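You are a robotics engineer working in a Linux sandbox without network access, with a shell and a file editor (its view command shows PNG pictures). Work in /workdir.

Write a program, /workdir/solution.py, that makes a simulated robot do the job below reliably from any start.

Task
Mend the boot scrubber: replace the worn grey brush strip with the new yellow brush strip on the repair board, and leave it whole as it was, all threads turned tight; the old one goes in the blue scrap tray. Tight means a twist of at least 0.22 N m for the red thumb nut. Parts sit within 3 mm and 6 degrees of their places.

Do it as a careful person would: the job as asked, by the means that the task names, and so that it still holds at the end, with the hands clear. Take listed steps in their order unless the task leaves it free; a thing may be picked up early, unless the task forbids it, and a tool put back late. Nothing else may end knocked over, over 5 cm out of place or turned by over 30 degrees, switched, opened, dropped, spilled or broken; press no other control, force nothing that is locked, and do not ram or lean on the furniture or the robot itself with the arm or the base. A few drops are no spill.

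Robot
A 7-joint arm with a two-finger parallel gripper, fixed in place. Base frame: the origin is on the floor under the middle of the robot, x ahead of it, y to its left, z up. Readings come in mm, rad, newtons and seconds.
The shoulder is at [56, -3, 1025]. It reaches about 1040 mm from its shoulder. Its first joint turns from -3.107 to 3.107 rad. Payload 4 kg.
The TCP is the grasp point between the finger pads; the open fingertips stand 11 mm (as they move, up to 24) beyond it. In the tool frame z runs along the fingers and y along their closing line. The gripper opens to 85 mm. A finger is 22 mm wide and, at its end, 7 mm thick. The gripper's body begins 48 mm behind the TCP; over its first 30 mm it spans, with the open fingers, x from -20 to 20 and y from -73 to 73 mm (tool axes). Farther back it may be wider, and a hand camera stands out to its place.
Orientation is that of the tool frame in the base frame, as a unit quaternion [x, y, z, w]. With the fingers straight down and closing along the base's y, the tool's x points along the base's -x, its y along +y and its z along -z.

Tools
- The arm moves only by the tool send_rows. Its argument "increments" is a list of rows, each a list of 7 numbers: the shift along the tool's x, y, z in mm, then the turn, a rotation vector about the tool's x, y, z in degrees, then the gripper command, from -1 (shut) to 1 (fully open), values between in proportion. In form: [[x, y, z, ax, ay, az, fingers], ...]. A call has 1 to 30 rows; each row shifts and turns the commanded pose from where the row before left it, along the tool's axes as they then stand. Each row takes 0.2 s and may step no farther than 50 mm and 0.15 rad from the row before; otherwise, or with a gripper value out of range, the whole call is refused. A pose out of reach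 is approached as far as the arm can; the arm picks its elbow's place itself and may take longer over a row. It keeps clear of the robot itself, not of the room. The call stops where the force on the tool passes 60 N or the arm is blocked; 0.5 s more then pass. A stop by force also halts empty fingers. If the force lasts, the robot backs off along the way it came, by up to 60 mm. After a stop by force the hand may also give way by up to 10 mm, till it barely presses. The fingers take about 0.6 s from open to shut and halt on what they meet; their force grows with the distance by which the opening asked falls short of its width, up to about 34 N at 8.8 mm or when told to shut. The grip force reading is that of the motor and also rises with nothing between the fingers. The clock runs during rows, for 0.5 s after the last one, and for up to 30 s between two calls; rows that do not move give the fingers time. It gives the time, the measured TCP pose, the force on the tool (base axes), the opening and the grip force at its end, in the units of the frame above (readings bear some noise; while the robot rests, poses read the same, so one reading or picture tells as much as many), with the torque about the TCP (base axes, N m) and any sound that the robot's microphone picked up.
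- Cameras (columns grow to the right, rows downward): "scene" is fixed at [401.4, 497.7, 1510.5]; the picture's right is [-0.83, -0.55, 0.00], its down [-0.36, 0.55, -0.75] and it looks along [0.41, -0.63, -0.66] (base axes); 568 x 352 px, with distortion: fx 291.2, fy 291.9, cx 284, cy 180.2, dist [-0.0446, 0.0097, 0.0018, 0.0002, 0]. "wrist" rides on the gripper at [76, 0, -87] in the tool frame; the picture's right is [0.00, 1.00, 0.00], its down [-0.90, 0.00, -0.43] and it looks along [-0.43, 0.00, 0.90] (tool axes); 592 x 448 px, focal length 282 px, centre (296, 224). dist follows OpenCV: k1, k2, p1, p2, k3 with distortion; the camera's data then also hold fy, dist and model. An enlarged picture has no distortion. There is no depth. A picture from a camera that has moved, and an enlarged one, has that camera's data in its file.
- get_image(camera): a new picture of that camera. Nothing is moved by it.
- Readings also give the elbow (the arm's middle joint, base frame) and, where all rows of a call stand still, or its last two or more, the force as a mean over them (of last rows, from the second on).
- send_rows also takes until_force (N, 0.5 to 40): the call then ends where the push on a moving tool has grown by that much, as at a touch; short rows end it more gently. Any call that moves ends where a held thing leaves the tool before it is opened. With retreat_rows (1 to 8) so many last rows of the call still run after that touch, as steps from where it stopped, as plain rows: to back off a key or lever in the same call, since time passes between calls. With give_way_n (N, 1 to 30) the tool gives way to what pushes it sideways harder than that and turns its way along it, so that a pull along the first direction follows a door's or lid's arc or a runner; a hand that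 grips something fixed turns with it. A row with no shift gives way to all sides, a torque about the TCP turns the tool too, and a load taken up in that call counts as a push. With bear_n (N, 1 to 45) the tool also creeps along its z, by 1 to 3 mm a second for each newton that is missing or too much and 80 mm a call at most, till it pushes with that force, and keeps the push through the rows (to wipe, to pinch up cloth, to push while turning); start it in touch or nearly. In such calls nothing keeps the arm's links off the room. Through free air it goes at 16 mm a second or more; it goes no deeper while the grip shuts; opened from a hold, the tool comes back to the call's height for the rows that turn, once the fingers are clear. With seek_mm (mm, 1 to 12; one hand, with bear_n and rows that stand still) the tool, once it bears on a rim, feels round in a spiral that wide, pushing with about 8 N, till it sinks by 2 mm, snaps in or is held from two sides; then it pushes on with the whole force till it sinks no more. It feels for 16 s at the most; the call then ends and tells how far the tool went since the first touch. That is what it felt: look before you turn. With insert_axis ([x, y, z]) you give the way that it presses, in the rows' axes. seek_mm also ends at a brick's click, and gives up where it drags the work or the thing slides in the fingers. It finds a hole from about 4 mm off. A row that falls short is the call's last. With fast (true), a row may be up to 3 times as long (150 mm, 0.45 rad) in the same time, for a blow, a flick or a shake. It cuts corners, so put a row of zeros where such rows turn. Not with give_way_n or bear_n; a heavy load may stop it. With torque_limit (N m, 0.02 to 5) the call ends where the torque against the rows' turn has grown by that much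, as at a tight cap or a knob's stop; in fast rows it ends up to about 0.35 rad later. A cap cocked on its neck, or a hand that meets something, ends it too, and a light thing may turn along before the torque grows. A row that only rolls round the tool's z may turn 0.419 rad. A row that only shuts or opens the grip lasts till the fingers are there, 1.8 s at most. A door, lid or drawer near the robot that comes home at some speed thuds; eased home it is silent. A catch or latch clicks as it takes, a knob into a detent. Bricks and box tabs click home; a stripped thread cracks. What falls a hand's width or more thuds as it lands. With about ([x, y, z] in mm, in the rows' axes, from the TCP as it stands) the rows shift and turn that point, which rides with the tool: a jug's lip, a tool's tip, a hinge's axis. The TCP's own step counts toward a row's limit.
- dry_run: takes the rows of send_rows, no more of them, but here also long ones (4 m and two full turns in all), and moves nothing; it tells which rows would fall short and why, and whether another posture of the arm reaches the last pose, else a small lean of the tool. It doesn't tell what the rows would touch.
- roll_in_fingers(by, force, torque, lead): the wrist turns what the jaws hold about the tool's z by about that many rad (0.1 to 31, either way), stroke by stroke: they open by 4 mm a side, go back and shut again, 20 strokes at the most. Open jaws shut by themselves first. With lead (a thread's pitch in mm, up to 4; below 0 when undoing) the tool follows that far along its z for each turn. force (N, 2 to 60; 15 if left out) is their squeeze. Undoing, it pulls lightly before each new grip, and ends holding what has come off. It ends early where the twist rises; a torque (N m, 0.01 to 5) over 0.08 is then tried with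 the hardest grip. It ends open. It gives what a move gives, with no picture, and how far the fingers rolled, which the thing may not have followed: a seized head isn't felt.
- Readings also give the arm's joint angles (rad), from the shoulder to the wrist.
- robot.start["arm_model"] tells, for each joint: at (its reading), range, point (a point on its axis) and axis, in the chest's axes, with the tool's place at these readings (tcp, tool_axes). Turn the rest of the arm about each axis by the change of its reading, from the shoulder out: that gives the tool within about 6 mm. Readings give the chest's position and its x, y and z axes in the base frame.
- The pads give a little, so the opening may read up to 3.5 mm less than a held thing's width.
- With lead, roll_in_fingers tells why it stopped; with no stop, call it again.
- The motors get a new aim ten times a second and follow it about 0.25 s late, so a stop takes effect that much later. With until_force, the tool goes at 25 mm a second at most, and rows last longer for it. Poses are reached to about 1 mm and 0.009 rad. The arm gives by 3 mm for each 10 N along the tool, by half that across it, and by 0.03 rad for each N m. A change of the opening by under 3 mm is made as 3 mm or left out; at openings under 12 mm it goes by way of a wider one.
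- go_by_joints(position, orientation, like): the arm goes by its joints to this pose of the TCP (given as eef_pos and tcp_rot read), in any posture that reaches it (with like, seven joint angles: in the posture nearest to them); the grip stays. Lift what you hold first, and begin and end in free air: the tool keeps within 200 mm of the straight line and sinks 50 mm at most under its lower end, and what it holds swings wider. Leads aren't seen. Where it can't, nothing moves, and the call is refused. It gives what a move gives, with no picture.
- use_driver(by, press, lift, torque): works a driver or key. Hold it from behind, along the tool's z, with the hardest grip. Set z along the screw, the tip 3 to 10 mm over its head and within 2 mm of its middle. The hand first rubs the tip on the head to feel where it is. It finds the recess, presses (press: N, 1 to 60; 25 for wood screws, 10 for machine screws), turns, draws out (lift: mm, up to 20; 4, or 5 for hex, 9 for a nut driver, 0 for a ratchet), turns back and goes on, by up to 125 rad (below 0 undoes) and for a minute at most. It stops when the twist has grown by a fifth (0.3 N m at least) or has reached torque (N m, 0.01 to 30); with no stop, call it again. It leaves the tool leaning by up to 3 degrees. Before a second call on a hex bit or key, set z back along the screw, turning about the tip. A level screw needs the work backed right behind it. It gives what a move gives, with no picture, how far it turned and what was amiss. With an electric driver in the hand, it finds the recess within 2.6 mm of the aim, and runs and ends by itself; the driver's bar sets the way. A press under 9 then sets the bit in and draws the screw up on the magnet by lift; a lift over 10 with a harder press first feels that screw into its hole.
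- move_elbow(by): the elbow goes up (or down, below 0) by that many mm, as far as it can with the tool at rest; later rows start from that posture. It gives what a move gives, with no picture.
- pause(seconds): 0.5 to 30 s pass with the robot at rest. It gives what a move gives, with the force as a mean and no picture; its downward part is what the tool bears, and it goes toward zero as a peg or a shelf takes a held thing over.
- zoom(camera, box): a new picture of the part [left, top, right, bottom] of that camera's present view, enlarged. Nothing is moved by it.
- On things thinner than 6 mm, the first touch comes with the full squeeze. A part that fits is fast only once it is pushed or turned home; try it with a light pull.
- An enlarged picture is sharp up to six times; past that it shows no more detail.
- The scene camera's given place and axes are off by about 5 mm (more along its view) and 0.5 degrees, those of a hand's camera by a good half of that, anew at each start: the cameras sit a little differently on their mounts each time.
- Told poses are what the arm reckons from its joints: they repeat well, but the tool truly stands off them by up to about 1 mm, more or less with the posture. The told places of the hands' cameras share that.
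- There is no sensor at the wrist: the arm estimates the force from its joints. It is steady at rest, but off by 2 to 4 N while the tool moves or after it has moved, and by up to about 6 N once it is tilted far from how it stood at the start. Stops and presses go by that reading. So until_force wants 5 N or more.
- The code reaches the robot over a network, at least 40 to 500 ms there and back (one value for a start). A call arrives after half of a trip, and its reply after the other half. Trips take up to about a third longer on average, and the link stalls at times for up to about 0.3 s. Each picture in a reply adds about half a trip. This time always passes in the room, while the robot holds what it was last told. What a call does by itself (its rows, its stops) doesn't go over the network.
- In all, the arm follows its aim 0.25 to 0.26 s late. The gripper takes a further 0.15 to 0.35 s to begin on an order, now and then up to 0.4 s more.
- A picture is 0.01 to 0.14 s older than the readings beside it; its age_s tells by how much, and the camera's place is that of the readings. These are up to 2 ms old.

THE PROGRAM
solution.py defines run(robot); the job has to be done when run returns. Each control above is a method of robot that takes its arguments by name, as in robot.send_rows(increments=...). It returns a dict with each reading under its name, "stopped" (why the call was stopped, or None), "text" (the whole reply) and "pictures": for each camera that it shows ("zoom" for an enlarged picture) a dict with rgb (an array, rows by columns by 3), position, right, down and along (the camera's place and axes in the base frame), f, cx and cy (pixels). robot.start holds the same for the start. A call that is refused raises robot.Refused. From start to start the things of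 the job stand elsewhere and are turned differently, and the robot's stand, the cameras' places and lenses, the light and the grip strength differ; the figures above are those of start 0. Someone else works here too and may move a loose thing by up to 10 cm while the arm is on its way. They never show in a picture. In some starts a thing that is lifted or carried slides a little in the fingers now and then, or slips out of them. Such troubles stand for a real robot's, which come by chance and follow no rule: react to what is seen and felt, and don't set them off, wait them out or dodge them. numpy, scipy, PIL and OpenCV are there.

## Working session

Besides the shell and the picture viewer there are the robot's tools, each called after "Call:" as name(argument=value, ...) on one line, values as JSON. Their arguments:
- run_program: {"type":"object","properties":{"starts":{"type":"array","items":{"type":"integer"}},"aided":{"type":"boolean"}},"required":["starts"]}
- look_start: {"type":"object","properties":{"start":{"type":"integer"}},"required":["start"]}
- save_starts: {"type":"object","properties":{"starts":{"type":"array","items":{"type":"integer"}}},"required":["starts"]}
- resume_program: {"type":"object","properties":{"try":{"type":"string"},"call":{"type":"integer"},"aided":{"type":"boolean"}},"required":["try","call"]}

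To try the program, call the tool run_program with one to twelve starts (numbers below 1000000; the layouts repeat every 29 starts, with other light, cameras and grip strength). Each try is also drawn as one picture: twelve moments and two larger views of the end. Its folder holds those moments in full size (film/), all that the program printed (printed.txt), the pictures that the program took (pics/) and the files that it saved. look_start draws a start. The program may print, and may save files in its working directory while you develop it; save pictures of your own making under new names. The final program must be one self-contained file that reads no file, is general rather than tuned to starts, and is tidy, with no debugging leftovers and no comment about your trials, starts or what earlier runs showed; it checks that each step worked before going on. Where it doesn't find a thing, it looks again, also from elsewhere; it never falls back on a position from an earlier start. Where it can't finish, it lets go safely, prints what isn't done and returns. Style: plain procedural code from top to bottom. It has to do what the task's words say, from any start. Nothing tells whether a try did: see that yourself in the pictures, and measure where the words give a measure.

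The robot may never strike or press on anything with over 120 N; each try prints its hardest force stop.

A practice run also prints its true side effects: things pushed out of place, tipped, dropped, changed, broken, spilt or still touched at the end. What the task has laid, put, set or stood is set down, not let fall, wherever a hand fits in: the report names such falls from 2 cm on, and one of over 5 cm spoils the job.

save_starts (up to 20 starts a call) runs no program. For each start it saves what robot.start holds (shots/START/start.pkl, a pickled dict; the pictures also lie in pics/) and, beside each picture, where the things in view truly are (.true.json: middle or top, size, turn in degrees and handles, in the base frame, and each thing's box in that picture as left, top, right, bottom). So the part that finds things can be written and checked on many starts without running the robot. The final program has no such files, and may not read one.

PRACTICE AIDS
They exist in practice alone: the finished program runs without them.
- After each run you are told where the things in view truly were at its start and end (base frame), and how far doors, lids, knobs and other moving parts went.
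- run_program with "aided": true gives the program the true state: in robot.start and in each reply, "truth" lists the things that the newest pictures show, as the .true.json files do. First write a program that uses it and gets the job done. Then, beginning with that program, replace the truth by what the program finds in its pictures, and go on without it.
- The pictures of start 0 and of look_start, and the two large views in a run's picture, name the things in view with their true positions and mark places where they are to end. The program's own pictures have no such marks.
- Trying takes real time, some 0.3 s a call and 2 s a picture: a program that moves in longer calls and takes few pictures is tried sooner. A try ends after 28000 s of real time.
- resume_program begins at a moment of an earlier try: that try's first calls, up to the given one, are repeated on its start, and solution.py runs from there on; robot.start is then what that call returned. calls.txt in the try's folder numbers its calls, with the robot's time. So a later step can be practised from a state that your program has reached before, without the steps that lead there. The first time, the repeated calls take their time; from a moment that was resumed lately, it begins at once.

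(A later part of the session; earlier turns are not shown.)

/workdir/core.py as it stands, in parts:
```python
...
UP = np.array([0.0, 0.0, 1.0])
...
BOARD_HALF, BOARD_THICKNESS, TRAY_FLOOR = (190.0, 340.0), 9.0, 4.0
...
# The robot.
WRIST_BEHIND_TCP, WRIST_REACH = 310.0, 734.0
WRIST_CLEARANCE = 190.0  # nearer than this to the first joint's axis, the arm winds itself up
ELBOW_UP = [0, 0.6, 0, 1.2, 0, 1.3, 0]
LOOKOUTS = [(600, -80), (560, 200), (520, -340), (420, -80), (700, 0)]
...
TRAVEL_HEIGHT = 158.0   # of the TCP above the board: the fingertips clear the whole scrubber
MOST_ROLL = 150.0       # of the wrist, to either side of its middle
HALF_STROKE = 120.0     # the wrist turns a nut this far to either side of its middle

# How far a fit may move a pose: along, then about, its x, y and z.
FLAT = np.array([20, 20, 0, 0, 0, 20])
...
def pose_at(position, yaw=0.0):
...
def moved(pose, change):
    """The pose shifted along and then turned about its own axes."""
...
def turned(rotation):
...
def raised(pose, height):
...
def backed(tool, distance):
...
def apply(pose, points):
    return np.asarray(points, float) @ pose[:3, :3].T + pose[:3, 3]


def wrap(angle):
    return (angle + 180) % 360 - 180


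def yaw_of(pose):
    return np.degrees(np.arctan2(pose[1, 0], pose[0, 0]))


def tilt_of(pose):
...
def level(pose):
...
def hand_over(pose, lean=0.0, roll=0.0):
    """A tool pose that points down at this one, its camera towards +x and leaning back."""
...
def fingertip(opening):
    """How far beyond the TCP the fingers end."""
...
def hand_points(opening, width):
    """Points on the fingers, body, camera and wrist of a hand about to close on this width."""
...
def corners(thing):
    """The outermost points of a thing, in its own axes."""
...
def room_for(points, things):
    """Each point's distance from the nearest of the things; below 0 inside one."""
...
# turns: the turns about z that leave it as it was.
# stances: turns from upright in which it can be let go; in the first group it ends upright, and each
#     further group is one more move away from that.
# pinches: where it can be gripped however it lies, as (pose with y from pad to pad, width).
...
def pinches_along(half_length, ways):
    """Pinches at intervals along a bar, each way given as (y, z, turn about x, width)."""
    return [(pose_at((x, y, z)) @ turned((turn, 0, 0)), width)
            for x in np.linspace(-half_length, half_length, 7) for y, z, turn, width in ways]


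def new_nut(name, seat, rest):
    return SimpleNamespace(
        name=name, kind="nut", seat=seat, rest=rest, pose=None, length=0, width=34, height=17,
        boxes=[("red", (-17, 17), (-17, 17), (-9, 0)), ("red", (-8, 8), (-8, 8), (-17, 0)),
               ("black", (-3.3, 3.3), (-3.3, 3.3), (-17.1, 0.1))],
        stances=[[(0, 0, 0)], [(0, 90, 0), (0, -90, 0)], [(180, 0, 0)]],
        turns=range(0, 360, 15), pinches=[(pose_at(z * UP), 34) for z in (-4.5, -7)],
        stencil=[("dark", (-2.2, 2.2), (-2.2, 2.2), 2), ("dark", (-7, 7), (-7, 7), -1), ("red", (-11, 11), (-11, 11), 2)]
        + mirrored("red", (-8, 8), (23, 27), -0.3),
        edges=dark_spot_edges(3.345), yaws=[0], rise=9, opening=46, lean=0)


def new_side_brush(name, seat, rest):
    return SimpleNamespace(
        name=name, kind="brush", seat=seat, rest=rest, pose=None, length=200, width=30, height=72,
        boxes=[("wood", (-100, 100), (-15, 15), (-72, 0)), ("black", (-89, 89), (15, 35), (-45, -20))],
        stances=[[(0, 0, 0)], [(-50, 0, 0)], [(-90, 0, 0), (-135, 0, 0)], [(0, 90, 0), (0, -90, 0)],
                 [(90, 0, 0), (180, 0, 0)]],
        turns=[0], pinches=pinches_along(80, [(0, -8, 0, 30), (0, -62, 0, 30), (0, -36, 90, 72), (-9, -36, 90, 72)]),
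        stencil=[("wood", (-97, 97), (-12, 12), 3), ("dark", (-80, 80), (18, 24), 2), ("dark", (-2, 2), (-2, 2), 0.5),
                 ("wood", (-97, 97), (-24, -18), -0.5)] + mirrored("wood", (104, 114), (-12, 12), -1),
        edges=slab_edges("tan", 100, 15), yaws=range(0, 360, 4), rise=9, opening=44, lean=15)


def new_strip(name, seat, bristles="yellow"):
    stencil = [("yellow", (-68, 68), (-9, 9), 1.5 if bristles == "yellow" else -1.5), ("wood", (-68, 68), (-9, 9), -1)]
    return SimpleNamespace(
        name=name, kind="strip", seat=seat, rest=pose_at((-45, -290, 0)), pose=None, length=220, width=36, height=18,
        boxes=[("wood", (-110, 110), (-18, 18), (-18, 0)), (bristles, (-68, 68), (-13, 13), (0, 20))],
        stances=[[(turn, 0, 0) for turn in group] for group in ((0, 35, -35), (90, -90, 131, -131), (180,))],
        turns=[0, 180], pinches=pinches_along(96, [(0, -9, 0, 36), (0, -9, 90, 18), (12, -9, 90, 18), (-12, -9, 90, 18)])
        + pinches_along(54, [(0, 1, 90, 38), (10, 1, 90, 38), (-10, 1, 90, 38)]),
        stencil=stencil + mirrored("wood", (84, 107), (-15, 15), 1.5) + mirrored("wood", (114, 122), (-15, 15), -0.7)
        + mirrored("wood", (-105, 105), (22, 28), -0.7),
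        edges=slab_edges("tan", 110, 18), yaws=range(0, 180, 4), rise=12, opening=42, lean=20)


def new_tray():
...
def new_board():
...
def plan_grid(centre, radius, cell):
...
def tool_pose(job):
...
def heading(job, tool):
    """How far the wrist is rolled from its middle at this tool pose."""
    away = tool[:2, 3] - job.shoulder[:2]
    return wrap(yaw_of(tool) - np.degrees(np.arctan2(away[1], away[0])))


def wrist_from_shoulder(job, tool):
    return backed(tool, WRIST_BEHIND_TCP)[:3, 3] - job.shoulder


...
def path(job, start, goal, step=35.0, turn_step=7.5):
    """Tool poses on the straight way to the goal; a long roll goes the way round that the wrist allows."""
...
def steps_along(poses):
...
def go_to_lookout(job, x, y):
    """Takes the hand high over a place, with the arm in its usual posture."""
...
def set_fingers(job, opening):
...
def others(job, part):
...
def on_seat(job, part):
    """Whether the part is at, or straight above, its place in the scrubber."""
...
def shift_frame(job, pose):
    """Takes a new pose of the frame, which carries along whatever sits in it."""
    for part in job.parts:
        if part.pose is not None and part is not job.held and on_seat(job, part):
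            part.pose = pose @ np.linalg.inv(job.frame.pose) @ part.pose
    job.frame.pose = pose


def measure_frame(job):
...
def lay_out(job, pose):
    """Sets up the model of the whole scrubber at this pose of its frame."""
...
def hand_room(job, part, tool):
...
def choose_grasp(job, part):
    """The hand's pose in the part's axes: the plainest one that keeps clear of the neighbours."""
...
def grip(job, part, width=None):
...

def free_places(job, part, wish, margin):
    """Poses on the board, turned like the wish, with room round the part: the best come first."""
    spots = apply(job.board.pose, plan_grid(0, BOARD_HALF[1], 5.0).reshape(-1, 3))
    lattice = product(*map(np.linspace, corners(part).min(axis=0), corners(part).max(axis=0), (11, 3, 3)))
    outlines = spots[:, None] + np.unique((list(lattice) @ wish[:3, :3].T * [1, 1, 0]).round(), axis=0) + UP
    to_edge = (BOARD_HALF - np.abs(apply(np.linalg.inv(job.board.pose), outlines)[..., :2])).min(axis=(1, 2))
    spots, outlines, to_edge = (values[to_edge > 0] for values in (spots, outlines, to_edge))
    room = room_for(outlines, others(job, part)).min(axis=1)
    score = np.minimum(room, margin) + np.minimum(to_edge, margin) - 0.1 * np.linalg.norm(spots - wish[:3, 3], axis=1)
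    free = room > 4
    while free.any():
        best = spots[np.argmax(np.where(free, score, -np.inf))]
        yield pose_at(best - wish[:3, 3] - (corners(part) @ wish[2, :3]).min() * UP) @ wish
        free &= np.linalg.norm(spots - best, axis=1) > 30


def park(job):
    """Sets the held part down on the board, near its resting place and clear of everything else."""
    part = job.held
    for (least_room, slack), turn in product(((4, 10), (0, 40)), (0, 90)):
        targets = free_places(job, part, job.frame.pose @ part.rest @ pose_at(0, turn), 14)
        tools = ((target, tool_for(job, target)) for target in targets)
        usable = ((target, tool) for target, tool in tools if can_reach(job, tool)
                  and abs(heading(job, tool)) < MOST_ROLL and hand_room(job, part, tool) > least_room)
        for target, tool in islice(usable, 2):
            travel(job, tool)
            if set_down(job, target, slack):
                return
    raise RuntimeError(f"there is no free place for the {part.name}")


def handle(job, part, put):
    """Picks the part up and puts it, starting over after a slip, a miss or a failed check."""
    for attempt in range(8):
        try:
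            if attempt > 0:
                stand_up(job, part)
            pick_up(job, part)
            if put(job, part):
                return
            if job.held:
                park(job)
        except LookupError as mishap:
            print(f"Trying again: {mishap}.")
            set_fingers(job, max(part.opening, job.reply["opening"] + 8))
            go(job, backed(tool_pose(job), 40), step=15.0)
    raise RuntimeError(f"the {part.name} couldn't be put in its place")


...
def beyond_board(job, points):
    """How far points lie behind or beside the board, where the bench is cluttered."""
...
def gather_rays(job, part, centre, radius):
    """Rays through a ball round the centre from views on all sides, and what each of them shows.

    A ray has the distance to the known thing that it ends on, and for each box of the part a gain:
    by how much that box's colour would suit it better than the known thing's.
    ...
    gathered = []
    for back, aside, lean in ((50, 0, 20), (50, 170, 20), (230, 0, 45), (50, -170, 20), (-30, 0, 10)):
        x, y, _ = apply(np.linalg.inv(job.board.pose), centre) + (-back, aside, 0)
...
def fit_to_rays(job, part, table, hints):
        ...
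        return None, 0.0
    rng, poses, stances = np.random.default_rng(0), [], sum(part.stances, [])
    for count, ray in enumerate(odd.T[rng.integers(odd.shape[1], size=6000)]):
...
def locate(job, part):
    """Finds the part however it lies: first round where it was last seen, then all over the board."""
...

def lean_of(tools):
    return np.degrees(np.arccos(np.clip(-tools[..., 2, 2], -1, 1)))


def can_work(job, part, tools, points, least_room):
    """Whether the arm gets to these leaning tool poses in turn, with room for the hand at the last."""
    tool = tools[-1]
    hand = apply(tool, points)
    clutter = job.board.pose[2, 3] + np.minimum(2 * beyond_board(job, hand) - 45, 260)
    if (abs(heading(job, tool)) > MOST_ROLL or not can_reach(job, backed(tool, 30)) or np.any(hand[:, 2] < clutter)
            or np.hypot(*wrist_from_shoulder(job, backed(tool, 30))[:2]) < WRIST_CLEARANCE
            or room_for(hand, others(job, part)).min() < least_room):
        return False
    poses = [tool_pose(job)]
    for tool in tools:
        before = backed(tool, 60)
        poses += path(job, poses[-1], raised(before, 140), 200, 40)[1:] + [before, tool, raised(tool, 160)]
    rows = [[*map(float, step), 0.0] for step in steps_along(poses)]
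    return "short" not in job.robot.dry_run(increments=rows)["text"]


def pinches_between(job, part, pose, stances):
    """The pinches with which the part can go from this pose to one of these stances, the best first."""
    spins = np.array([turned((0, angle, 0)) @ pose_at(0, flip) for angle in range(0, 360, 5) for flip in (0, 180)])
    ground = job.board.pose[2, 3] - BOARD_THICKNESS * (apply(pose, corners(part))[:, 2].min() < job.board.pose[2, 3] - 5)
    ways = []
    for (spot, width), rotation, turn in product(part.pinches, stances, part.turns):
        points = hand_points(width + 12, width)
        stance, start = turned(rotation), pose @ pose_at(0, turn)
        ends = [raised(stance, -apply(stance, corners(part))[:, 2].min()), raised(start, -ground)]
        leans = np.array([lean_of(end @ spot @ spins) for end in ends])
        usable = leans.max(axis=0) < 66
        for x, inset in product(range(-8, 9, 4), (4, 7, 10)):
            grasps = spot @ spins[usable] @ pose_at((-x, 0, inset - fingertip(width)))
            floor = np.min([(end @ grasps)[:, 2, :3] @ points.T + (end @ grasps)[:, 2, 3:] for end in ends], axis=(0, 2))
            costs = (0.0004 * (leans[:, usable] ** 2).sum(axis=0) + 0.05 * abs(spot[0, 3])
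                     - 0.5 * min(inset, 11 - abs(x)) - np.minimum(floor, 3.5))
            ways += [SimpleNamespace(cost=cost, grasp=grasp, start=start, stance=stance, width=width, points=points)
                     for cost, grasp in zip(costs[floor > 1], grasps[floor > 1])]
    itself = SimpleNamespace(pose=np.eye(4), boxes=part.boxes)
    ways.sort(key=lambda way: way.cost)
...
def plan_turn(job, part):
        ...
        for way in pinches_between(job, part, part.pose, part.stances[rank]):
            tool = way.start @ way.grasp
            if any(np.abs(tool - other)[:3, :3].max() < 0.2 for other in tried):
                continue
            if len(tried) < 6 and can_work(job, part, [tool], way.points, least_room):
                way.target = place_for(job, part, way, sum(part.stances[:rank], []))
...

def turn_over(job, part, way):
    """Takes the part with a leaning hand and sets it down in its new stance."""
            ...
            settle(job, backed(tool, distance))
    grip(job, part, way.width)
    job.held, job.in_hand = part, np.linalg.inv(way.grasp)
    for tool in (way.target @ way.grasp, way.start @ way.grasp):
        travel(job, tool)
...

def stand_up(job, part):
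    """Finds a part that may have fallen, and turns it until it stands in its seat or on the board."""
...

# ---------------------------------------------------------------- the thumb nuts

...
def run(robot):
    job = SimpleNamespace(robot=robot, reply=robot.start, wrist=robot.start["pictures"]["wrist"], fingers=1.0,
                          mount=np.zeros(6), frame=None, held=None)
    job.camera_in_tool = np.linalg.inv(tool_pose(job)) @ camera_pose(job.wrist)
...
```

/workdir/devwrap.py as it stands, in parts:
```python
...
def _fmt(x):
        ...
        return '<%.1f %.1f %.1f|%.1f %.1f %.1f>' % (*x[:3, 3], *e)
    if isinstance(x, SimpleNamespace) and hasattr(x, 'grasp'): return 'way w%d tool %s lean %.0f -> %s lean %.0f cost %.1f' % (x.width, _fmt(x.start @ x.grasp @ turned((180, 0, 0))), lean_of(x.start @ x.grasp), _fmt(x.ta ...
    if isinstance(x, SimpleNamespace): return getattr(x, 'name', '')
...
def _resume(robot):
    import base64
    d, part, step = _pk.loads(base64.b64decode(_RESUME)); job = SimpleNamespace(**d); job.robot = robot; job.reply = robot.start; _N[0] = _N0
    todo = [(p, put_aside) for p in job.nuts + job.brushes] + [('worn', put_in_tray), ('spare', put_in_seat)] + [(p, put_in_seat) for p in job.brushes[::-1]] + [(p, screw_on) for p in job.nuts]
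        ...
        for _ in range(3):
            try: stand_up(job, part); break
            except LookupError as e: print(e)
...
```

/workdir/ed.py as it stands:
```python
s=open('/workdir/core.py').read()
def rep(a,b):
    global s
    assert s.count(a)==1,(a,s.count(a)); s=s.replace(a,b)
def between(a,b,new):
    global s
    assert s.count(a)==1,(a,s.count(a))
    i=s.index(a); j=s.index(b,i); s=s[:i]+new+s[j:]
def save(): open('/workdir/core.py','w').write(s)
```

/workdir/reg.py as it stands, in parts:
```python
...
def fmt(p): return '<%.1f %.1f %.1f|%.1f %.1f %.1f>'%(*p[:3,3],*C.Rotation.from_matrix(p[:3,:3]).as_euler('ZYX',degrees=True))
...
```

View /workdir/tmp/s.png

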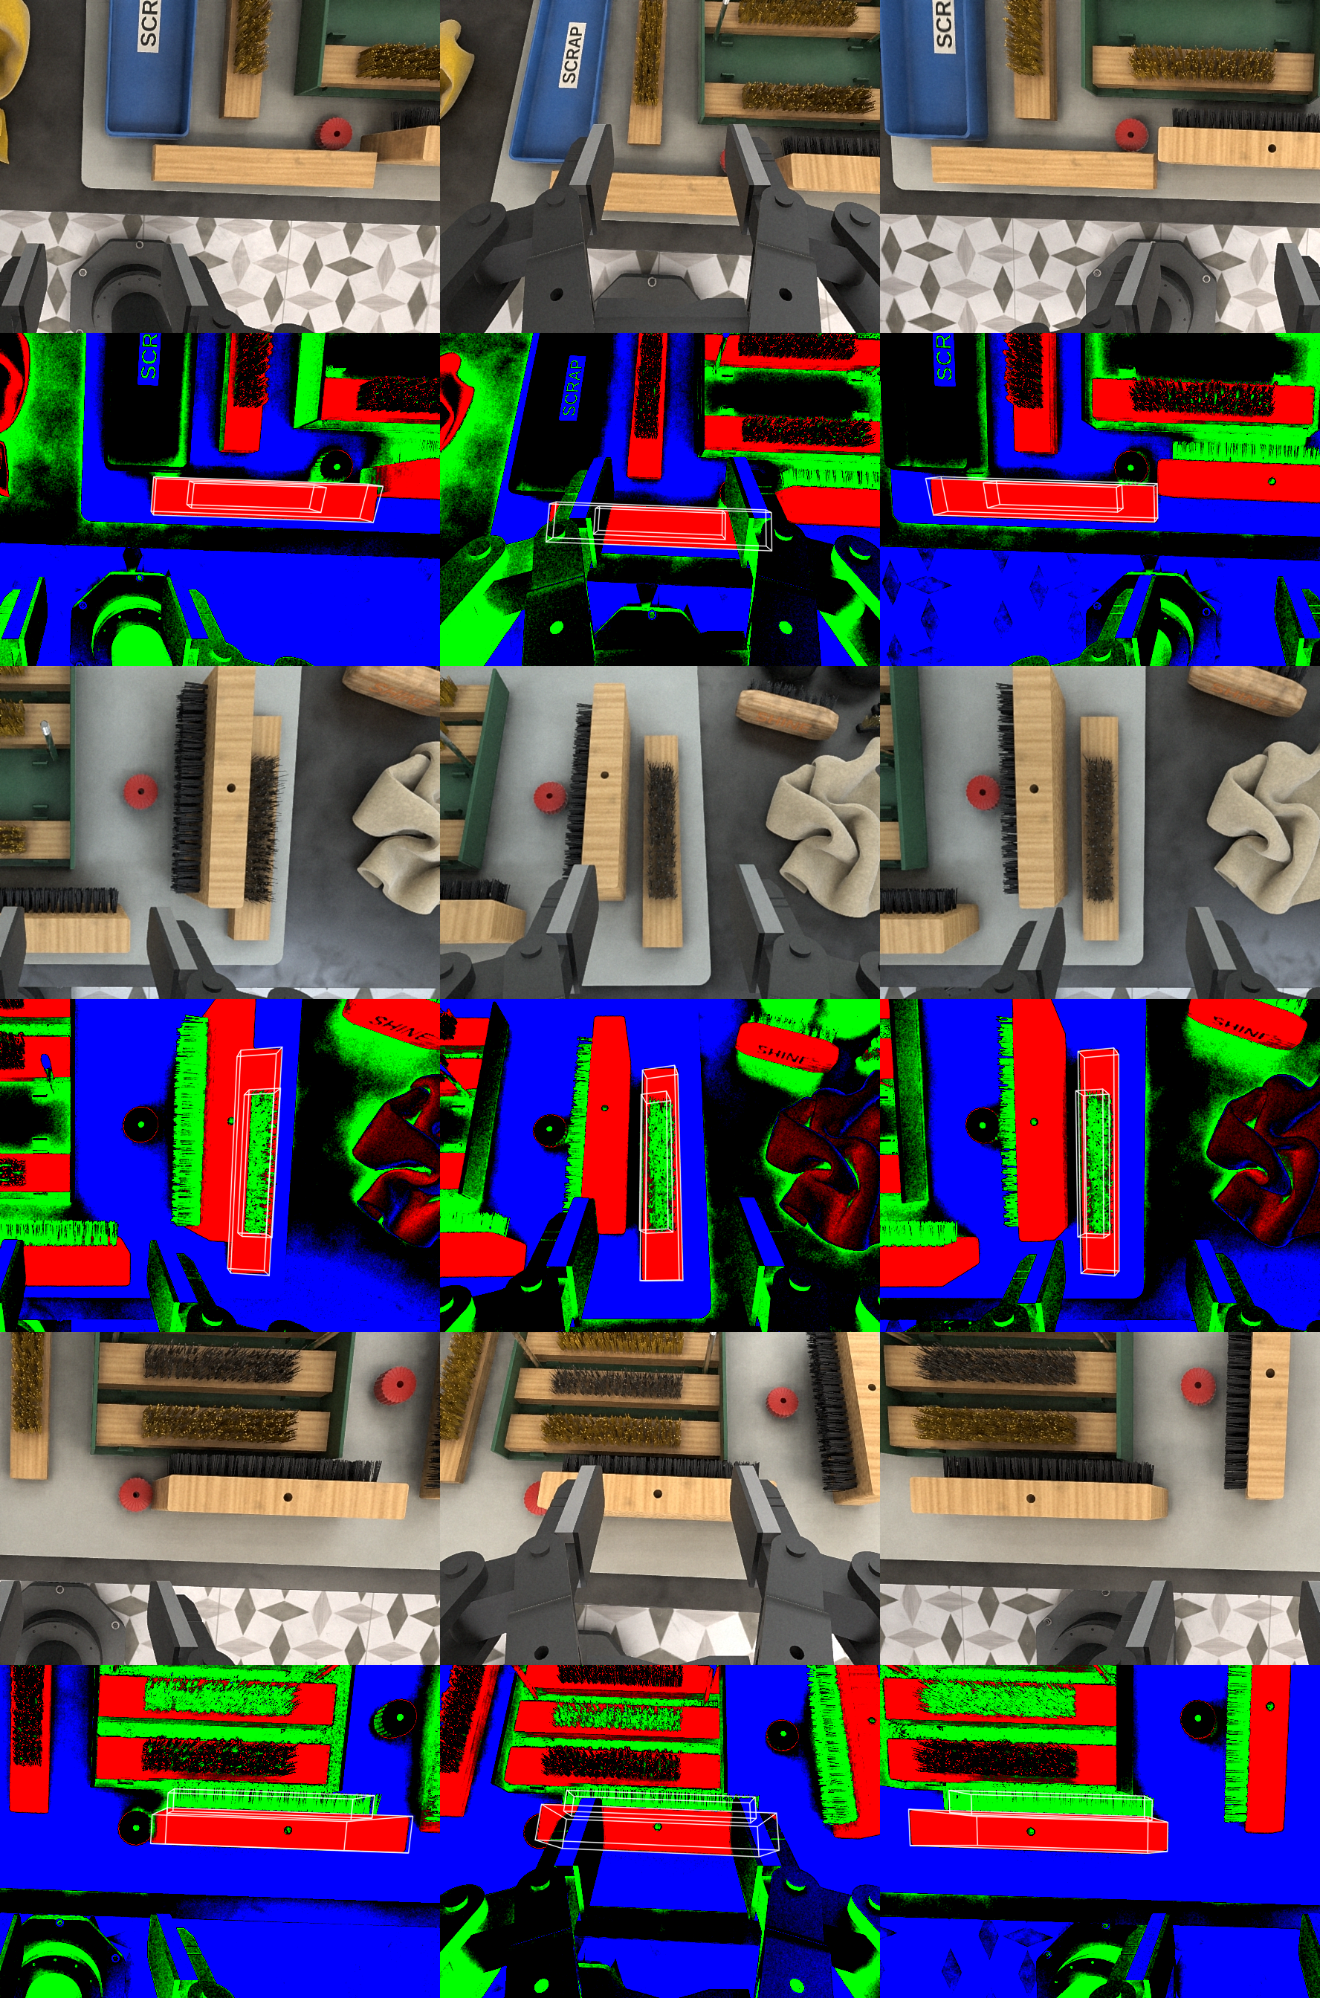

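```bash
cd /workdir && cp core.py tmp/core_v36.py && cat > tmp/e.py <<'E'
import sys; sys.path.insert(0,'/workdir')
from ed import *
rep("""WRIST_BEHIND_TCP, WRIST_REACH = 310.0, 734.0
""","""UPPER_ARM, FOREARM, WRIST_BEHIND_TCP, WRIST_REACH = 421.0, 314.4, 310.0, 734.0
""")
rep("""MOST_ROLL = 150.0       # of the wrist, to either side of its middle
""","""MOST_ROLL = 150.0       # of the wrist, to either side of its middle
MOST_BEND = 108.0       # of the wrist, from straight
MOST_LEAN = 66.0        # of the hand, from straight down
""")
rep("""# How far a fit may move""","""MAP_HALF, MAP_CELL = 600.0, 2.0  # the map of obstacles round the board

# How far a fit may move""")
rep("""    return np.degrees(np.arctan2(pose[1, 0], pose[0, 0]))""","""    return np.degrees(np.arctan2(pose[..., 1, 0], pose[..., 0, 0]))""")
rep("""    return np.asarray(points, float) @ pose[:3, :3].T + pose[:3, 3]
""","""    return np.asarray(points, float) @ pose[:3, :3].T + pose[:3, 3]


def apply_each(poses, points):
    return points @ poses[:, :3, :3].transpose(0, 2, 1) + poses[:, None, :3, 3]
""")
rep("""    away = tool[:2, 3] - job.shoulder[:2]
    return wrap(yaw_of(tool) - np.degrees(np.arctan2(away[1], away[0])))""","""    away = tool[..., :3, 3] - job.shoulder
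    return wrap(yaw_of(tool) - np.degrees(np.arctan2(away[..., 1], away[..., 0])))""")
rep("""    return backed(tool, WRIST_BEHIND_TCP)[:3, 3] - job.shoulder""","""    return backed(tool, WRIST_BEHIND_TCP)[..., :3, 3] - job.shoulder""")
rep("""# stances: turns from upright in which it can be let go; in the first group it ends upright, and each
#     further group is one more move away from that.""","""# rightings: the turns from upright at which it can be let go to end up standing.
# stances: the other turns in which it can rest.""")
rep("""        stances=[[(0, 0, 0)], [(0, 90, 0), (0, -90, 0)], [(180, 0, 0)]],""","""        rightings=[(0, 0, 0)], stances=[(0, 90, 0), (0, -90, 0), (180, 0, 0)],""")
rep("""        stances=[[(0, 0, 0)], [(-50, 0, 0)], [(-90, 0, 0), (-135, 0, 0)], [(0, 90, 0), (0, -90, 0)],
                 [(90, 0, 0), (180, 0, 0)]],""","""        rightings=[(0, 0, 0)], stances=[(turn, 0, 0) for turn in (-50, -90, -135, 180, 90)] + [(0, 90, 0), (0, -90, 0)],""")
rep("""        stances=[[(turn, 0, 0) for turn in group] for group in ((0, 35, -35), (90, -90, 131, -131), (180,))],""",
"""        rightings=[(turn, 0, 0) for turn in (0, 35, -35)], stances=[(turn, 0, 0) for turn in (90, -90, 131, -131, 180)],""")
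rep("""            for x in np.linspace(-half_length, half_length, 7) for""","""            for x in np.linspace(-half_length, half_length, 5) for""")
rep("stances = np.random.default_rng(0), [], sum(part.stances, [])","stances = np.random.default_rng(0), [], part.rightings + part.stances")
rep("(50, -170, 20), (-30, 0, 10)):","(50, -170, 20), (-110, 0, 0)):")
rep("""        else:
            part.pose = pose
            return
    raise RuntimeError(f"the {part.name} can't be found")""","""        else:
            if part.kind == "brush":
                # It looks much the same turned end over end, but a fall leaves it pointing as it did.
                twins = (pose, moved(pose, (0, 0, -part.height, 0, 180, 0)))
                pose = max(twins, key=lambda twin: np.sum((twin * part.pose)[:3, :3] @ (2, 0, 1)))
            part.pose = pose
            return
    raise RuntimeError(f"the {part.name} can't be found")""")
rep("def free_places(job, part, wish, margin):","def free_places(job, part, wish, margin, spacing):")
rep("np.linalg.norm(spots - best, axis=1) > 30","np.linalg.norm(spots - best, axis=1) > spacing")
rep("part.rest @ pose_at(0, turn), 14)","part.rest @ pose_at(0, turn), 14, 30)")
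rep("stand_up(job, part)\n            pick_up","stand_up(job, part, attempt % 2 == 0)\n            pick_up")
rep("mount=np.zeros(6), frame=None, held=None)","mount=np.zeros(6), frame=None, held=None, missed=[])")
between("def lean_of(tools):","def turn_over(job, part, way):",'''def lean_of(tools):
    return np.degrees(np.arccos(np.clip(-tools[..., 2, 2], -1, 1)))


def map_cells(job, points):
    """The row and column in the obstacle map that each point lies over."""
    cells = (points[..., :2] - (job.board.pose[:2, 3] - MAP_HALF - MAP_CELL / 2)) / MAP_CELL
    return np.clip(cells, 0, 2 * MAP_HALF / MAP_CELL).astype(np.int32)


def obstacle_map(job, part):
    """How high the clutter and the other things stand round the board, grown by 0, 4 and 10 mm."""
    grid = plan_grid(job.board.pose[:3, 3], MAP_HALF, MAP_CELL)
    heights = grid[..., 2] + np.clip(2 * beyond_board(job, grid) - 45, -45, 260)
    for thing in others(job, part):
        for _, *box in thing.boxes:
            points = apply(thing.pose, list(product(*box)))
            hull = cv2.convexHull(map_cells(job, points)[:, ::-1].copy())
            heights = np.maximum(heights, cv2.fillConvexPoly(0 * heights, hull, points[:, 2].max()))
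    return np.dstack([cv2.dilate(heights, np.ones((1 + 2 * round(margin / MAP_CELL),) * 2)) + margin
                      for margin in (0, 4, 10)])


def suits_arm(job, tools):
    """For each tool pose, whether the arm with its elbow up can come in to it and lift from it."""
    suits = (lean_of(tools) < MOST_LEAN) & (np.abs(heading(job, tools)) < MOST_ROLL)
    for poses in (backed(tools, 30), raised(tools, 140)):
        x, y, z = wrist_from_shoulder(job, poses).T
        out, span = np.hypot(x, y), np.sqrt(x * x + y * y + z * z)
        cosine = (FOREARM ** 2 + span ** 2 - UPPER_ARM ** 2) / (2 * FOREARM * span)
        pitch = np.arctan2(z, out) - np.arccos(np.clip(cosine, -1, 1))
        forearms = np.column_stack([np.cos(pitch) * x / out, np.cos(pitch) * y / out, np.sin(pitch)])
        bend = np.degrees(np.arccos(np.clip(np.sum(forearms * tools[:, :3, 2], axis=1), -1, 1)))
        suits &= (span < WRIST_REACH) & (out > WRIST_CLEARANCE) & (bend < MOST_BEND)
    return suits


def arm_gets_to(job, tools):
    """Asks the robot whether it could work at these tool poses in turn."""
    poses = [tool_pose(job)]
    for tool in tools:
        before = backed(tool, 60)
        poses += path(job, poses[-1], raised(before, 120), 200, 40)[1:] + [before, tool, raised(tool, 140)]
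    rows = [[*map(float, step), 0.0] for step in steps_along(poses)]
    return "short" not in job.robot.dry_run(increments=rows)["text"]


def all_grasps(part):
    """The tool poses, in the part's axes, that touch it with the pads alone; their widths and costs."""
    itself = SimpleNamespace(pose=np.eye(4), boxes=part.boxes)
    spins = np.array([turned((0, angle, 0)) @ pose_at(0, flip) for angle in range(0, 360, 5) for flip in (0, 180)])
    found = []
    for (spot, width), (x, inset) in product(part.pinches, ((0, 10), (0, 4), (4, 7), (-4, 7), (8, 4), (-8, 4))):
        grasps = spot @ spins @ pose_at((x, 0, inset - fingertip(width)))
        clear = room_for(apply_each(grasps, hand_points(width + 12, width)), [itself]).min(axis=1) > 2
        cost = 0.025 * abs(spot[0, 3]) + 0.25 * (10 - min(inset, 11 - abs(x)))
        found += [(grasp, width, cost) for grasp in grasps[clear]]
    return [np.array(column) for column in zip(*found)]


def grasp_costs(job, part, pose, grasps, widths, obstacles):
    """How awkward each grasp is with the part at this pose: infinite where it can't be made."""
    tools = pose @ grasps
    ground = job.board.pose[2, 3]
    ground -= BOARD_THICKNESS * (apply(pose, corners(part))[:, 2].min() < ground - 5)
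    costs, suits = np.full(len(tools), np.inf), suits_arm(job, tools)
    for width in np.unique(widths):
        points = hand_points(width + 12, width)
        chosen = np.flatnonzero(suits & (widths == width))
        over_ground = (tools[chosen, 2, :3] @ points.T).min(axis=1) + tools[chosen, 2, 3] - ground
        chosen, over_ground = chosen[over_ground > 1], over_ground[over_ground > 1]
        swept = apply_each(tools[chosen], np.vstack([points[::2], points[::5] - 30 * UP, points[::5] - 60 * UP]))
        touches = (swept[..., 2:] < obstacles[tuple(np.moveaxis(map_cells(job, swept), -1, 0))]).any(axis=1)
        costs[chosen] = (0.0004 * lean_of(tools[chosen]) ** 2 + 0.5 * np.maximum(3.5 - over_ground, 0)
                         + touches @ (30, 12, 2))
    return costs


def placings(job, part, stances):
    """Free poses on the board in these stances, turned every way, each with a cost."""
    return [(pose, 0.3 * rank + 0.01 * np.ptp(corners(part) @ pose[2, :3]))
            for stance, turn in product(stances, range(0, 360, 45))
            for rank, pose in zip(range(7), free_places(
                job, part, job.frame.pose @ part.rest @ pose_at(0, turn) @ turned(stance), 50, 70))]


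def plan_turn(job, part):
    """The first move on the cheapest way, from placing to placing, to one where the part stands clear."""
    grasps, widths, costs = all_grasps(part)
    obstacles = obstacle_map(job, part)
    plain = [hand_over(pose_at(part.rise * UP, turn), part.lean) for turn in (0, 180)]
    starts = [(part.pose @ pose_at(0, turn), 0.0) for turn in part.turns]
    goals = [(pose, cost) for pose, cost in placings(job, part, part.rightings)
             if all(hand_room(job, part, level(pose) @ grasp) > 1 for grasp in plain)]
    poses, extras = zip(*starts, *goals, *placings(job, part, part.stances))
    table = np.array([grasp_costs(job, part, pose, grasps, widths, obstacles) + costs + extra
                      for pose, extra in zip(poses, extras)])
    picks, places = table[:len(starts)], table[len(starts):]
    places[places > 30] = np.inf
    for row, tool in product(range(len(starts)), job.missed):
        picks[row] += 20 * np.all(np.abs(poses[row] @ grasps - tool)[:, :3] < (0.3, 0.3, 0.3, 30), axis=(1, 2))
    for _ in range(60):
        to_go = np.where(np.arange(len(places)) < len(goals), 0, np.inf)
        for _ in range(5):
            onward = (places + to_go[:, None]).min(axis=0)
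            to_go = np.minimum(to_go, 6 + (places + onward).min(axis=1))
        start, grasp = np.unravel_index(np.argmin(picks + onward), picks.shape)
        if np.isinf(picks[start, grasp] + onward[grasp]):
            break
        target = len(starts) + np.argmin(places[:, grasp] + to_go)
        tools = [poses[row] @ grasps[grasp] for row in (start, target)]
        if arm_gets_to(job, tools):
            return SimpleNamespace(grasp=grasps[grasp], width=widths[grasp], start=poses[start], target=poses[target])
        alike = np.abs(grasps - grasps[grasp])[:, :3, :3].max(axis=(1, 2)) < 0.15
        table[target if arm_gets_to(job, tools[:1]) else start, alike] = np.inf
    return None


''')
rep("""    tool = way.start @ way.grasp
    set_fingers(job, way.width + 12)
""","""    tool = way.start @ way.grasp
    job.missed.append(tool)
    set_fingers(job, way.width + 12)
""")
rep("""    grip(job, part, way.width)
""","""    grip(job, part, way.width)
    job.missed.clear()
""")
between("def stand_up(job, part):","# ---------------------------------------------------------------- the thumb nuts",'''def stands_clear(job, part):
    """Whether the part is about upright on the board, with room for the hand."""
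    return (part.pose[2, 2] > 0.94 and abs(part.pose[2, 3] - job.board.pose[2, 3] - part.height) < 6
            and hand_room(job, part, level(part.pose) @ choose_grasp(job, part)) > 0)


def stand_up(job, part, move_anyway):
    """Finds a part that may have fallen, and turns it until it stands in its seat or on the board."""
    for moves in range(7):
        locate(job, part)
        if on_seat(job, part) and tilt_of(part.pose) < 8:
            part.pose = raised(level(part.pose), part.height * (part.pose[2, 2] < 0))
            return
        if stands_clear(job, part) and (moves > 0 or not move_anyway):
            return
        go_to_lookout(job, *LOOKOUTS[0])
        way = plan_turn(job, part)
        if way is None:
            return
        turn_over(job, part, way)
        go_to_lookout(job, *LOOKOUTS[0])
    raise LookupError(f"the {part.name} won't stand up")


''')
save()
E
python3 tmp/e.py && sed -i "s/lean %.0f cost %.1f' % (x.width/lean %.0f' % (x.width/; s/lean_of(x.target @ x.grasp), x.cost)/lean_of(x.target @ x.grasp))/; s/try: stand_up(job, part); break/try: stand_up(job, part, False); break/" devwrap.py && sed -i "s/job.robot = robot; job.reply = robot.start; _N\[0\] = _N0/job.robot = robot; job.reply = robot.start; _N[0] = _N0; job.missed = []\n    for p in job.parts:\n        f = {'nut': lambda: new_nut(p.name, p.seat, p.rest), 'brush': lambda: new_side_brush(p.name, p.seat, p.rest), 'strip': lambda: new_strip(p.name, p.seat, *(['black'] if 'worn' in p.name else [])), 'tray': new_tray}[p.kind](); f.pose = p.pose; vars(p).update(vars(f))/" devwrap.py && cat > tmp/plan.py <<'E'
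import sys; sys.path.insert(0,'/workdir')
import core as C, numpy as np, time, warnings; warnings.simplefilter('ignore')
from types import SimpleNamespace as S
from reg import fmt
class Rb:
    def dry_run(s,**k): assert len(k['increments'])<=30; return {'text':'ok'}
sx,sy=map(int,sys.argv[1:3])
job=S(robot=Rb(),shoulder=np.array([60,0,1025.]),held=None,missed=[],reply={'eef_pos':[600,-100,1000],'tcp_rot':[1,0,0,0]})
C.lay_out(job,C.pose_at((sx,sy,759))); job.board=C.new_board(); job.board.pose=C.pose_at((sx-25,sy,759))
job.tray=C.new_tray(); job.tray.pose=C.pose_at((sx-25,sy+278,789)); job.spare=C.new_strip('new',None); job.spare.pose=C.pose_at((sx-25,sy+175,777)); job.parts+=[job.tray,job.spare]
for p in job.nuts+job.brushes: p.pose=C.raised(job.frame.pose@p.rest,p.height)
def rest(part,x,y,yaw,rot):
    p=C.pose_at((sx+x,sy+y,759),yaw)@C.turned(rot); return C.raised(p,759-C.apply(p,C.corners(part))[:,2].min())
cases=[(job.nuts[0],(180,0,0),(-68,-142),0)]+[(job.brushes[0],r,(-40,-250),20) for r in ((-90,0,0),(-50,0,0),(90,0,0),(180,0,0),(0,90,0))]+[(job.spare,r,(-40,180),10) for r in ((90,0,0),(131,0,0),(180,0,0))]
for part,rot,xy,yaw in cases:
    old=part.pose; part.pose=rest(part,*xy,yaw,rot)
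    for i in range(5):
        t=time.time(); w=C.plan_turn(job,part)
        if w is None: print(part.name,rot,'NONE',time.time()-t); break
        print(part.name[6:],rot,'w',w.width,'at',w.grasp[:3,3].round(),'lean %.0f -> %.0f'%(C.lean_of(w.start@w.grasp),C.lean_of(w.target@w.grasp)),fmt(w.target),'%.1fs'%(time.time()-t))
        part.pose=w.target
        if w.target[2,2]>0.8: break
    part.pose=old
E
export OMP_NUM_THREADS=1; (timeout 550 python3 -u tmp/plan.py 650 -40 > tmp/p1.txt 2>&1 & timeout 550 python3 -u tmp/plan.py 750 -190 > tmp/p2.txt 2>&1; wait); cat tmp/p1.txt; echo; cat tmp/p2.txt
```

```text
thumb nut (180, 0, 0) w 34 at [  0.   0. -26.] lean 0 -> 0 <485.0 -330.0 759.1|-45.0 0.0 180.0> 5.0s
thumb nut (180, 0, 0) w 34 at [-12.   0. -23.] lean 60 -> 30 <490.0 -325.0 776.0|0.0 90.0 0.0> 4.8s
thumb nut (180, 0, 0) w 34 at [-13.   0.   6.] lean 25 -> 65 <485.0 -330.0 776.1|-45.0 0.0 0.0> 5.2s
side brush (-90, 0, 0) w 72 at [ -0. -15. -36.] lean 0 -> 40 <720.0 -255.0 816.8|-45.0 0.0 -50.0> 15.9s
side brush (-90, 0, 0) w 30 at [-3.  0.  8.] lean 54 -> 25 <610.0 -290.0 831.0|0.0 0.0 0.0> 16.2s
side brush (-50, 0, 0) w 30 at [-4.  0.  8.] lean 50 -> 0 <615.0 -255.0 831.0|45.0 0.0 0.0> 16.1s
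side brush (90, 0, 0) w 72 at [ -7.   6. -36.] lean 25 -> 65 <610.0 -255.0 859.0|90.0 90.0 0.0> 15.8s
side brush (90, 0, 0) w 30 at [-9.  0.  6.] lean 45 -> 45 <610.0 -290.0 831.0|0.0 0.0 0.0> 15.1s
side brush (180, 0, 0) w 30 at [-10.   0. -70.] lean 50 -> 40 <495.0 -245.0 859.0|-135.0 90.0 0.0> 15.7s
side brush (180, 0, 0) w 30 at [-9.  0.  6.] lean 45 -> 45 <610.0 -290.0 831.0|0.0 0.0 0.0> 15.1s
side brush (0, 90, 0) w 30 at [-52.   0. -66.] lean 20 -> 20 <535.0 -305.0 859.0|-135.0 90.0 0.0> 14.7s
side brush (0, 90, 0) w 30 at [-9.  0.  6.] lean 45 -> 45 <615.0 -255.0 831.0|45.0 0.0 0.0> 14.3s
 (90, 0, 0) w 18 at [-103.   32.   -9.] lean 40 -> 64 <605.0 -330.0 784.1|0.0 0.0 35.0> 15.5s
 (131, 0, 0) w 18 at [99. 29. -9.] lean 41 -> 55 <675.0 -335.0 784.1|0.0 0.0 35.0> 15.5s
 (180, 0, 0) w 36 at [104.   0. -28.] lean 45 -> 62 <605.0 135.0 781.9|180.0 0.0 131.0> 15.7s
 (180, 0, 0) w 18 at [96. 26. -9.] lean 41 -> 0 <605.0 -330.0 777.0|180.0 0.0 90.0> 16.4s
 (180, 0, 0) w 18 at [99. 29. -9.] lean 5 -> 55 <675.0 -335.0 784.1|0.0 0.0 35.0> 16.9s

right thumb nut (180, 0, 0) NONE 4.192270517349243
side brush (-90, 0, 0) w 72 at [ -4.  -4. -36.] lean 45 -> 45 <640.0 -425.0 859.0|180.0 90.0 0.0> 12.8s
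side brush (-90, 0, 0) w 30 at [-9.  0.  6.] lean 45 -> 45 <710.0 -440.0 831.0|0.0 0.0 0.0> 12.5s
side brush (-50, 0, 0) w 30 at [-7. -0.  7.] lean 51 -> 10 <680.0 -400.0 831.0|-45.0 0.0 0.0> 12.8s
side brush (90, 0, 0) w 72 at [ -7.   6. -36.] lean 25 -> 65 <710.0 -405.0 859.0|90.0 90.0 0.0> 14.3s
side brush (90, 0, 0) w 30 at [-9.  0.  6.] lean 45 -> 45 <710.0 -440.0 831.0|0.0 0.0 0.0> 12.5s
side brush (180, 0, 0) w 30 at [ -9.   0. -71.] lean 45 -> 45 <710.0 -475.0 859.0|-90.0 90.0 0.0> 12.1s
side brush (180, 0, 0) w 72 at [ -4. -13. -36.] lean 50 -> 50 <710.0 -420.0 859.0|180.0 90.0 0.0> 12.3s
side brush (180, 0, 0) w 30 at [-9.  0.  6.] lean 45 -> 45 <710.0 -440.0 831.0|0.0 0.0 0.0> 12.1s
side brush (0, 90, 0) w 72 at [ -2.   5. -36.] lean 65 -> 65 <710.0 -405.0 859.0|90.0 90.0 0.0> 11.9s
side brush (0, 90, 0) w 30 at [-9.  0.  6.] lean 45 -> 45 <710.0 -440.0 831.0|0.0 0.0 0.0> 11.7s
 (90, 0, 0) w 18 at [-103.   32.   -9.] lean 40 -> 64 <705.0 -480.0 784.1|0.0 0.0 35.0> 13.6s
 (131, 0, 0) w 18 at [-99.  33.  -9.] lean 49 -> 60 <705.0 -480.0 784.1|0.0 0.0 35.0> 13.2s
 (180, 0, 0) w 36 at [-104.    0.  -28.] lean 45 -> 62 <705.0 -15.0 781.9|0.0 0.0 -131.0> 14.9s
 (180, 0, 0) w 18 at [-86. -31.  -9.] lean 41 -> 55 <705.0 -15.0 784.1|0.0 0.0 -35.0> 14.9s
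```

```bash
cd /workdir && sed -i 's/cost = 0.025 \* abs(spot\[0, 3\])/cost = 0.06 * abs(spot[0, 3])/' core.py && cat > tmp/dbg.py <<'E'
import sys; sys.argv=['',sys.argv[1],sys.argv[2]]
src=open('/workdir/tmp/plan.py').read().split('cases=')[0]; exec(src)
part=job.nuts[0]; part.pose=rest(part,-68,-142,0,(180,0,0))
g,w,c=C.all_grasps(part); ob=C.obstacle_map(job,part); print(len(g))
st=np.array([C.grasp_costs(job,part,part.pose@C.pose_at(0,t),g,w,ob) for t in part.turns]); print('start',np.isfinite(st).sum(),(st<12).sum())
T={}
for s in part.rightings+part.stances:
    P=C.placings(job,part,[s]); T[s]=np.array([C.grasp_costs(job,part,p,g,w,ob) for p,_ in P]); print(s,len(P),(T[s]<30).any(1).sum(),(T[s]<30).any(0).sum())
up,r1,r2,dn=[T[s]<30 for s in T]
for r in (r1,r2):
    a=(r&up.any(0)).any(1); b=(r&dn.any(0)).any(1); print(a.sum(),b.sum(),(a&b).sum(), 'grasps',(r.any(0)&up.any(0)).sum(),(r.any(0)&dn.any(0)).sum())
    for k in np.flatnonzero(r.any(0)&up.any(0)): print('  up',g[k,:3,3].round(),g[k,:3,0].round(2),r[:,k].sum())
    for k in np.flatnonzero(r.any(0)&dn.any(0))[:8]: print('  dn',g[k,:3,3].round(),g[k,:3,0].round(2),r[:,k].sum())
print(np.array([p[:2,3] for p,_ in P][:7]))
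E
python3 tmp/dbg.py 750 -190
```

```text
1728
start 570 76
(0, 0, 0) 56 8 188
(0, 90, 0) 56 11 526
(0, -90, 0) 56 11 526
(180, 0, 0) 56 8 34
4 3 0 grasps 22 4
  up [-16.   0.   5.] [0.5 0.  0.9] 2
  up [-15.   0.   6.] [0.6 0.  0.8] 1
  up [-14.   0.   8.] [0.6 0.  0.8] 1
  up [-13.   0.   9.] [0.7 0.  0.7] 1
  up [-12.   0.  10.] [0.8 0.  0.6] 1
  up [-9.  0. 12.] [-0.9  0.  -0.5] 2
  up [-8.  0. 13.] [-0.9  0.  -0.4] 2
  up [-13.   0.   6.] [0.4 0.  0.9] 2
  up [-12.   0.   7.] [0.5 0.  0.9] 2
  up [-11.   0.   8.] [0.6 0.  0.8] 1
  up [-10.   0.   9.] [0.6 0.  0.8] 1
  up [-8.  0. 10.] [0.7 0.  0.7] 1
  up [-7.  0. 10.] [0.8 0.  0.6] 1
  up [-14.   0.  11.] [0.4 0.  0.9] 3
  up [-12.   0.  12.] [0.5 0.  0.9] 2
  up [-11.   0.  13.] [0.6 0.  0.8] 1
  up [-9.  0. 14.] [0.6 0.  0.8] 1
  up [-8.  0. 10.] [-0.9  0.  -0.4] 2
  up [-14.   0.   8.] [0.4 0.  0.9] 2
  up [-12.   0.   9.] [0.5 0.  0.9] 2
  up [-11.   0.  10.] [0.6 0.  0.8] 1
  up [-9.  0. 11.] [0.6 0.  0.8] 1
  dn [ -9.   0. -25.] [ 0.6  0.  -0.8] 2
  dn [-11.   0. -24.] [ 0.6  0.  -0.8] 2
  dn [-12.   0. -23.] [ 0.5  0.  -0.9] 2
  dn [-14.   0. -22.] [ 0.4  0.  -0.9] 2
4 3 0 grasps 22 4
  up [ 8.  0. 13.] [ 0.9  0.  -0.4] 2
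  up [ 9.  0. 12.] [ 0.9  0.  -0.5] 2
  up [12.  0. 10.] [-0.8  0.   0.6] 1
  up [13.  0.  9.] [-0.7  0.   0.7] 1
  up [14.  0.  8.] [-0.6  0.   0.8] 1
  up [15.  0.  6.] [-0.6  0.   0.8] 1
  up [16.  0.  5.] [-0.5  0.   0.9] 2
  up [ 7.  0. 10.] [-0.8  0.   0.6] 1
  up [ 8.  0. 10.] [-0.7  0.   0.7] 1
  up [10.  0.  9.] [-0.6  0.   0.8] 1
  up [11.  0.  8.] [-0.6  0.   0.8] 1
  up [12.  0.  7.] [-0.5  0.   0.9] 2
  up [13.  0.  6.] [-0.4  0.   0.9] 2
  up [ 9.  0. 14.] [-0.6  0.   0.8] 1
  up [11.  0. 13.] [-0.6  0.   0.8] 1
  up [12.  0. 12.] [-0.5  0.   0.9] 2
  up [14.  0. 11.] [-0.4  0.   0.9] 3
  up [ 8.  0. 10.] [ 0.9  0.  -0.4] 2
  up [ 9.  0. 11.] [-0.6  0.   0.8] 1
  up [11.  0. 10.] [-0.6  0.   0.8] 1
  up [12.  0.  9.] [-0.5  0.   0.9] 2
  up [14.  0.  8.] [-0.4  0.   0.9] 2
  dn [ 14.   0. -22.] [-0.4  0.  -0.9] 2
  dn [ 12.   0. -23.] [-0.5  0.  -0.9] 2
  dn [ 11.   0. -24.] [-0.6  0.  -0.8] 2
  dn [  9.   0. -25.] [-0.6  0.  -0.8] 2
[[ 720. -345.]
 [ 855. -470.]
 [ 720. -465.]
 [ 645. -465.]
 [ 645. -345.]
 [ 795. -345.]
 [ 850. -390.]]
```

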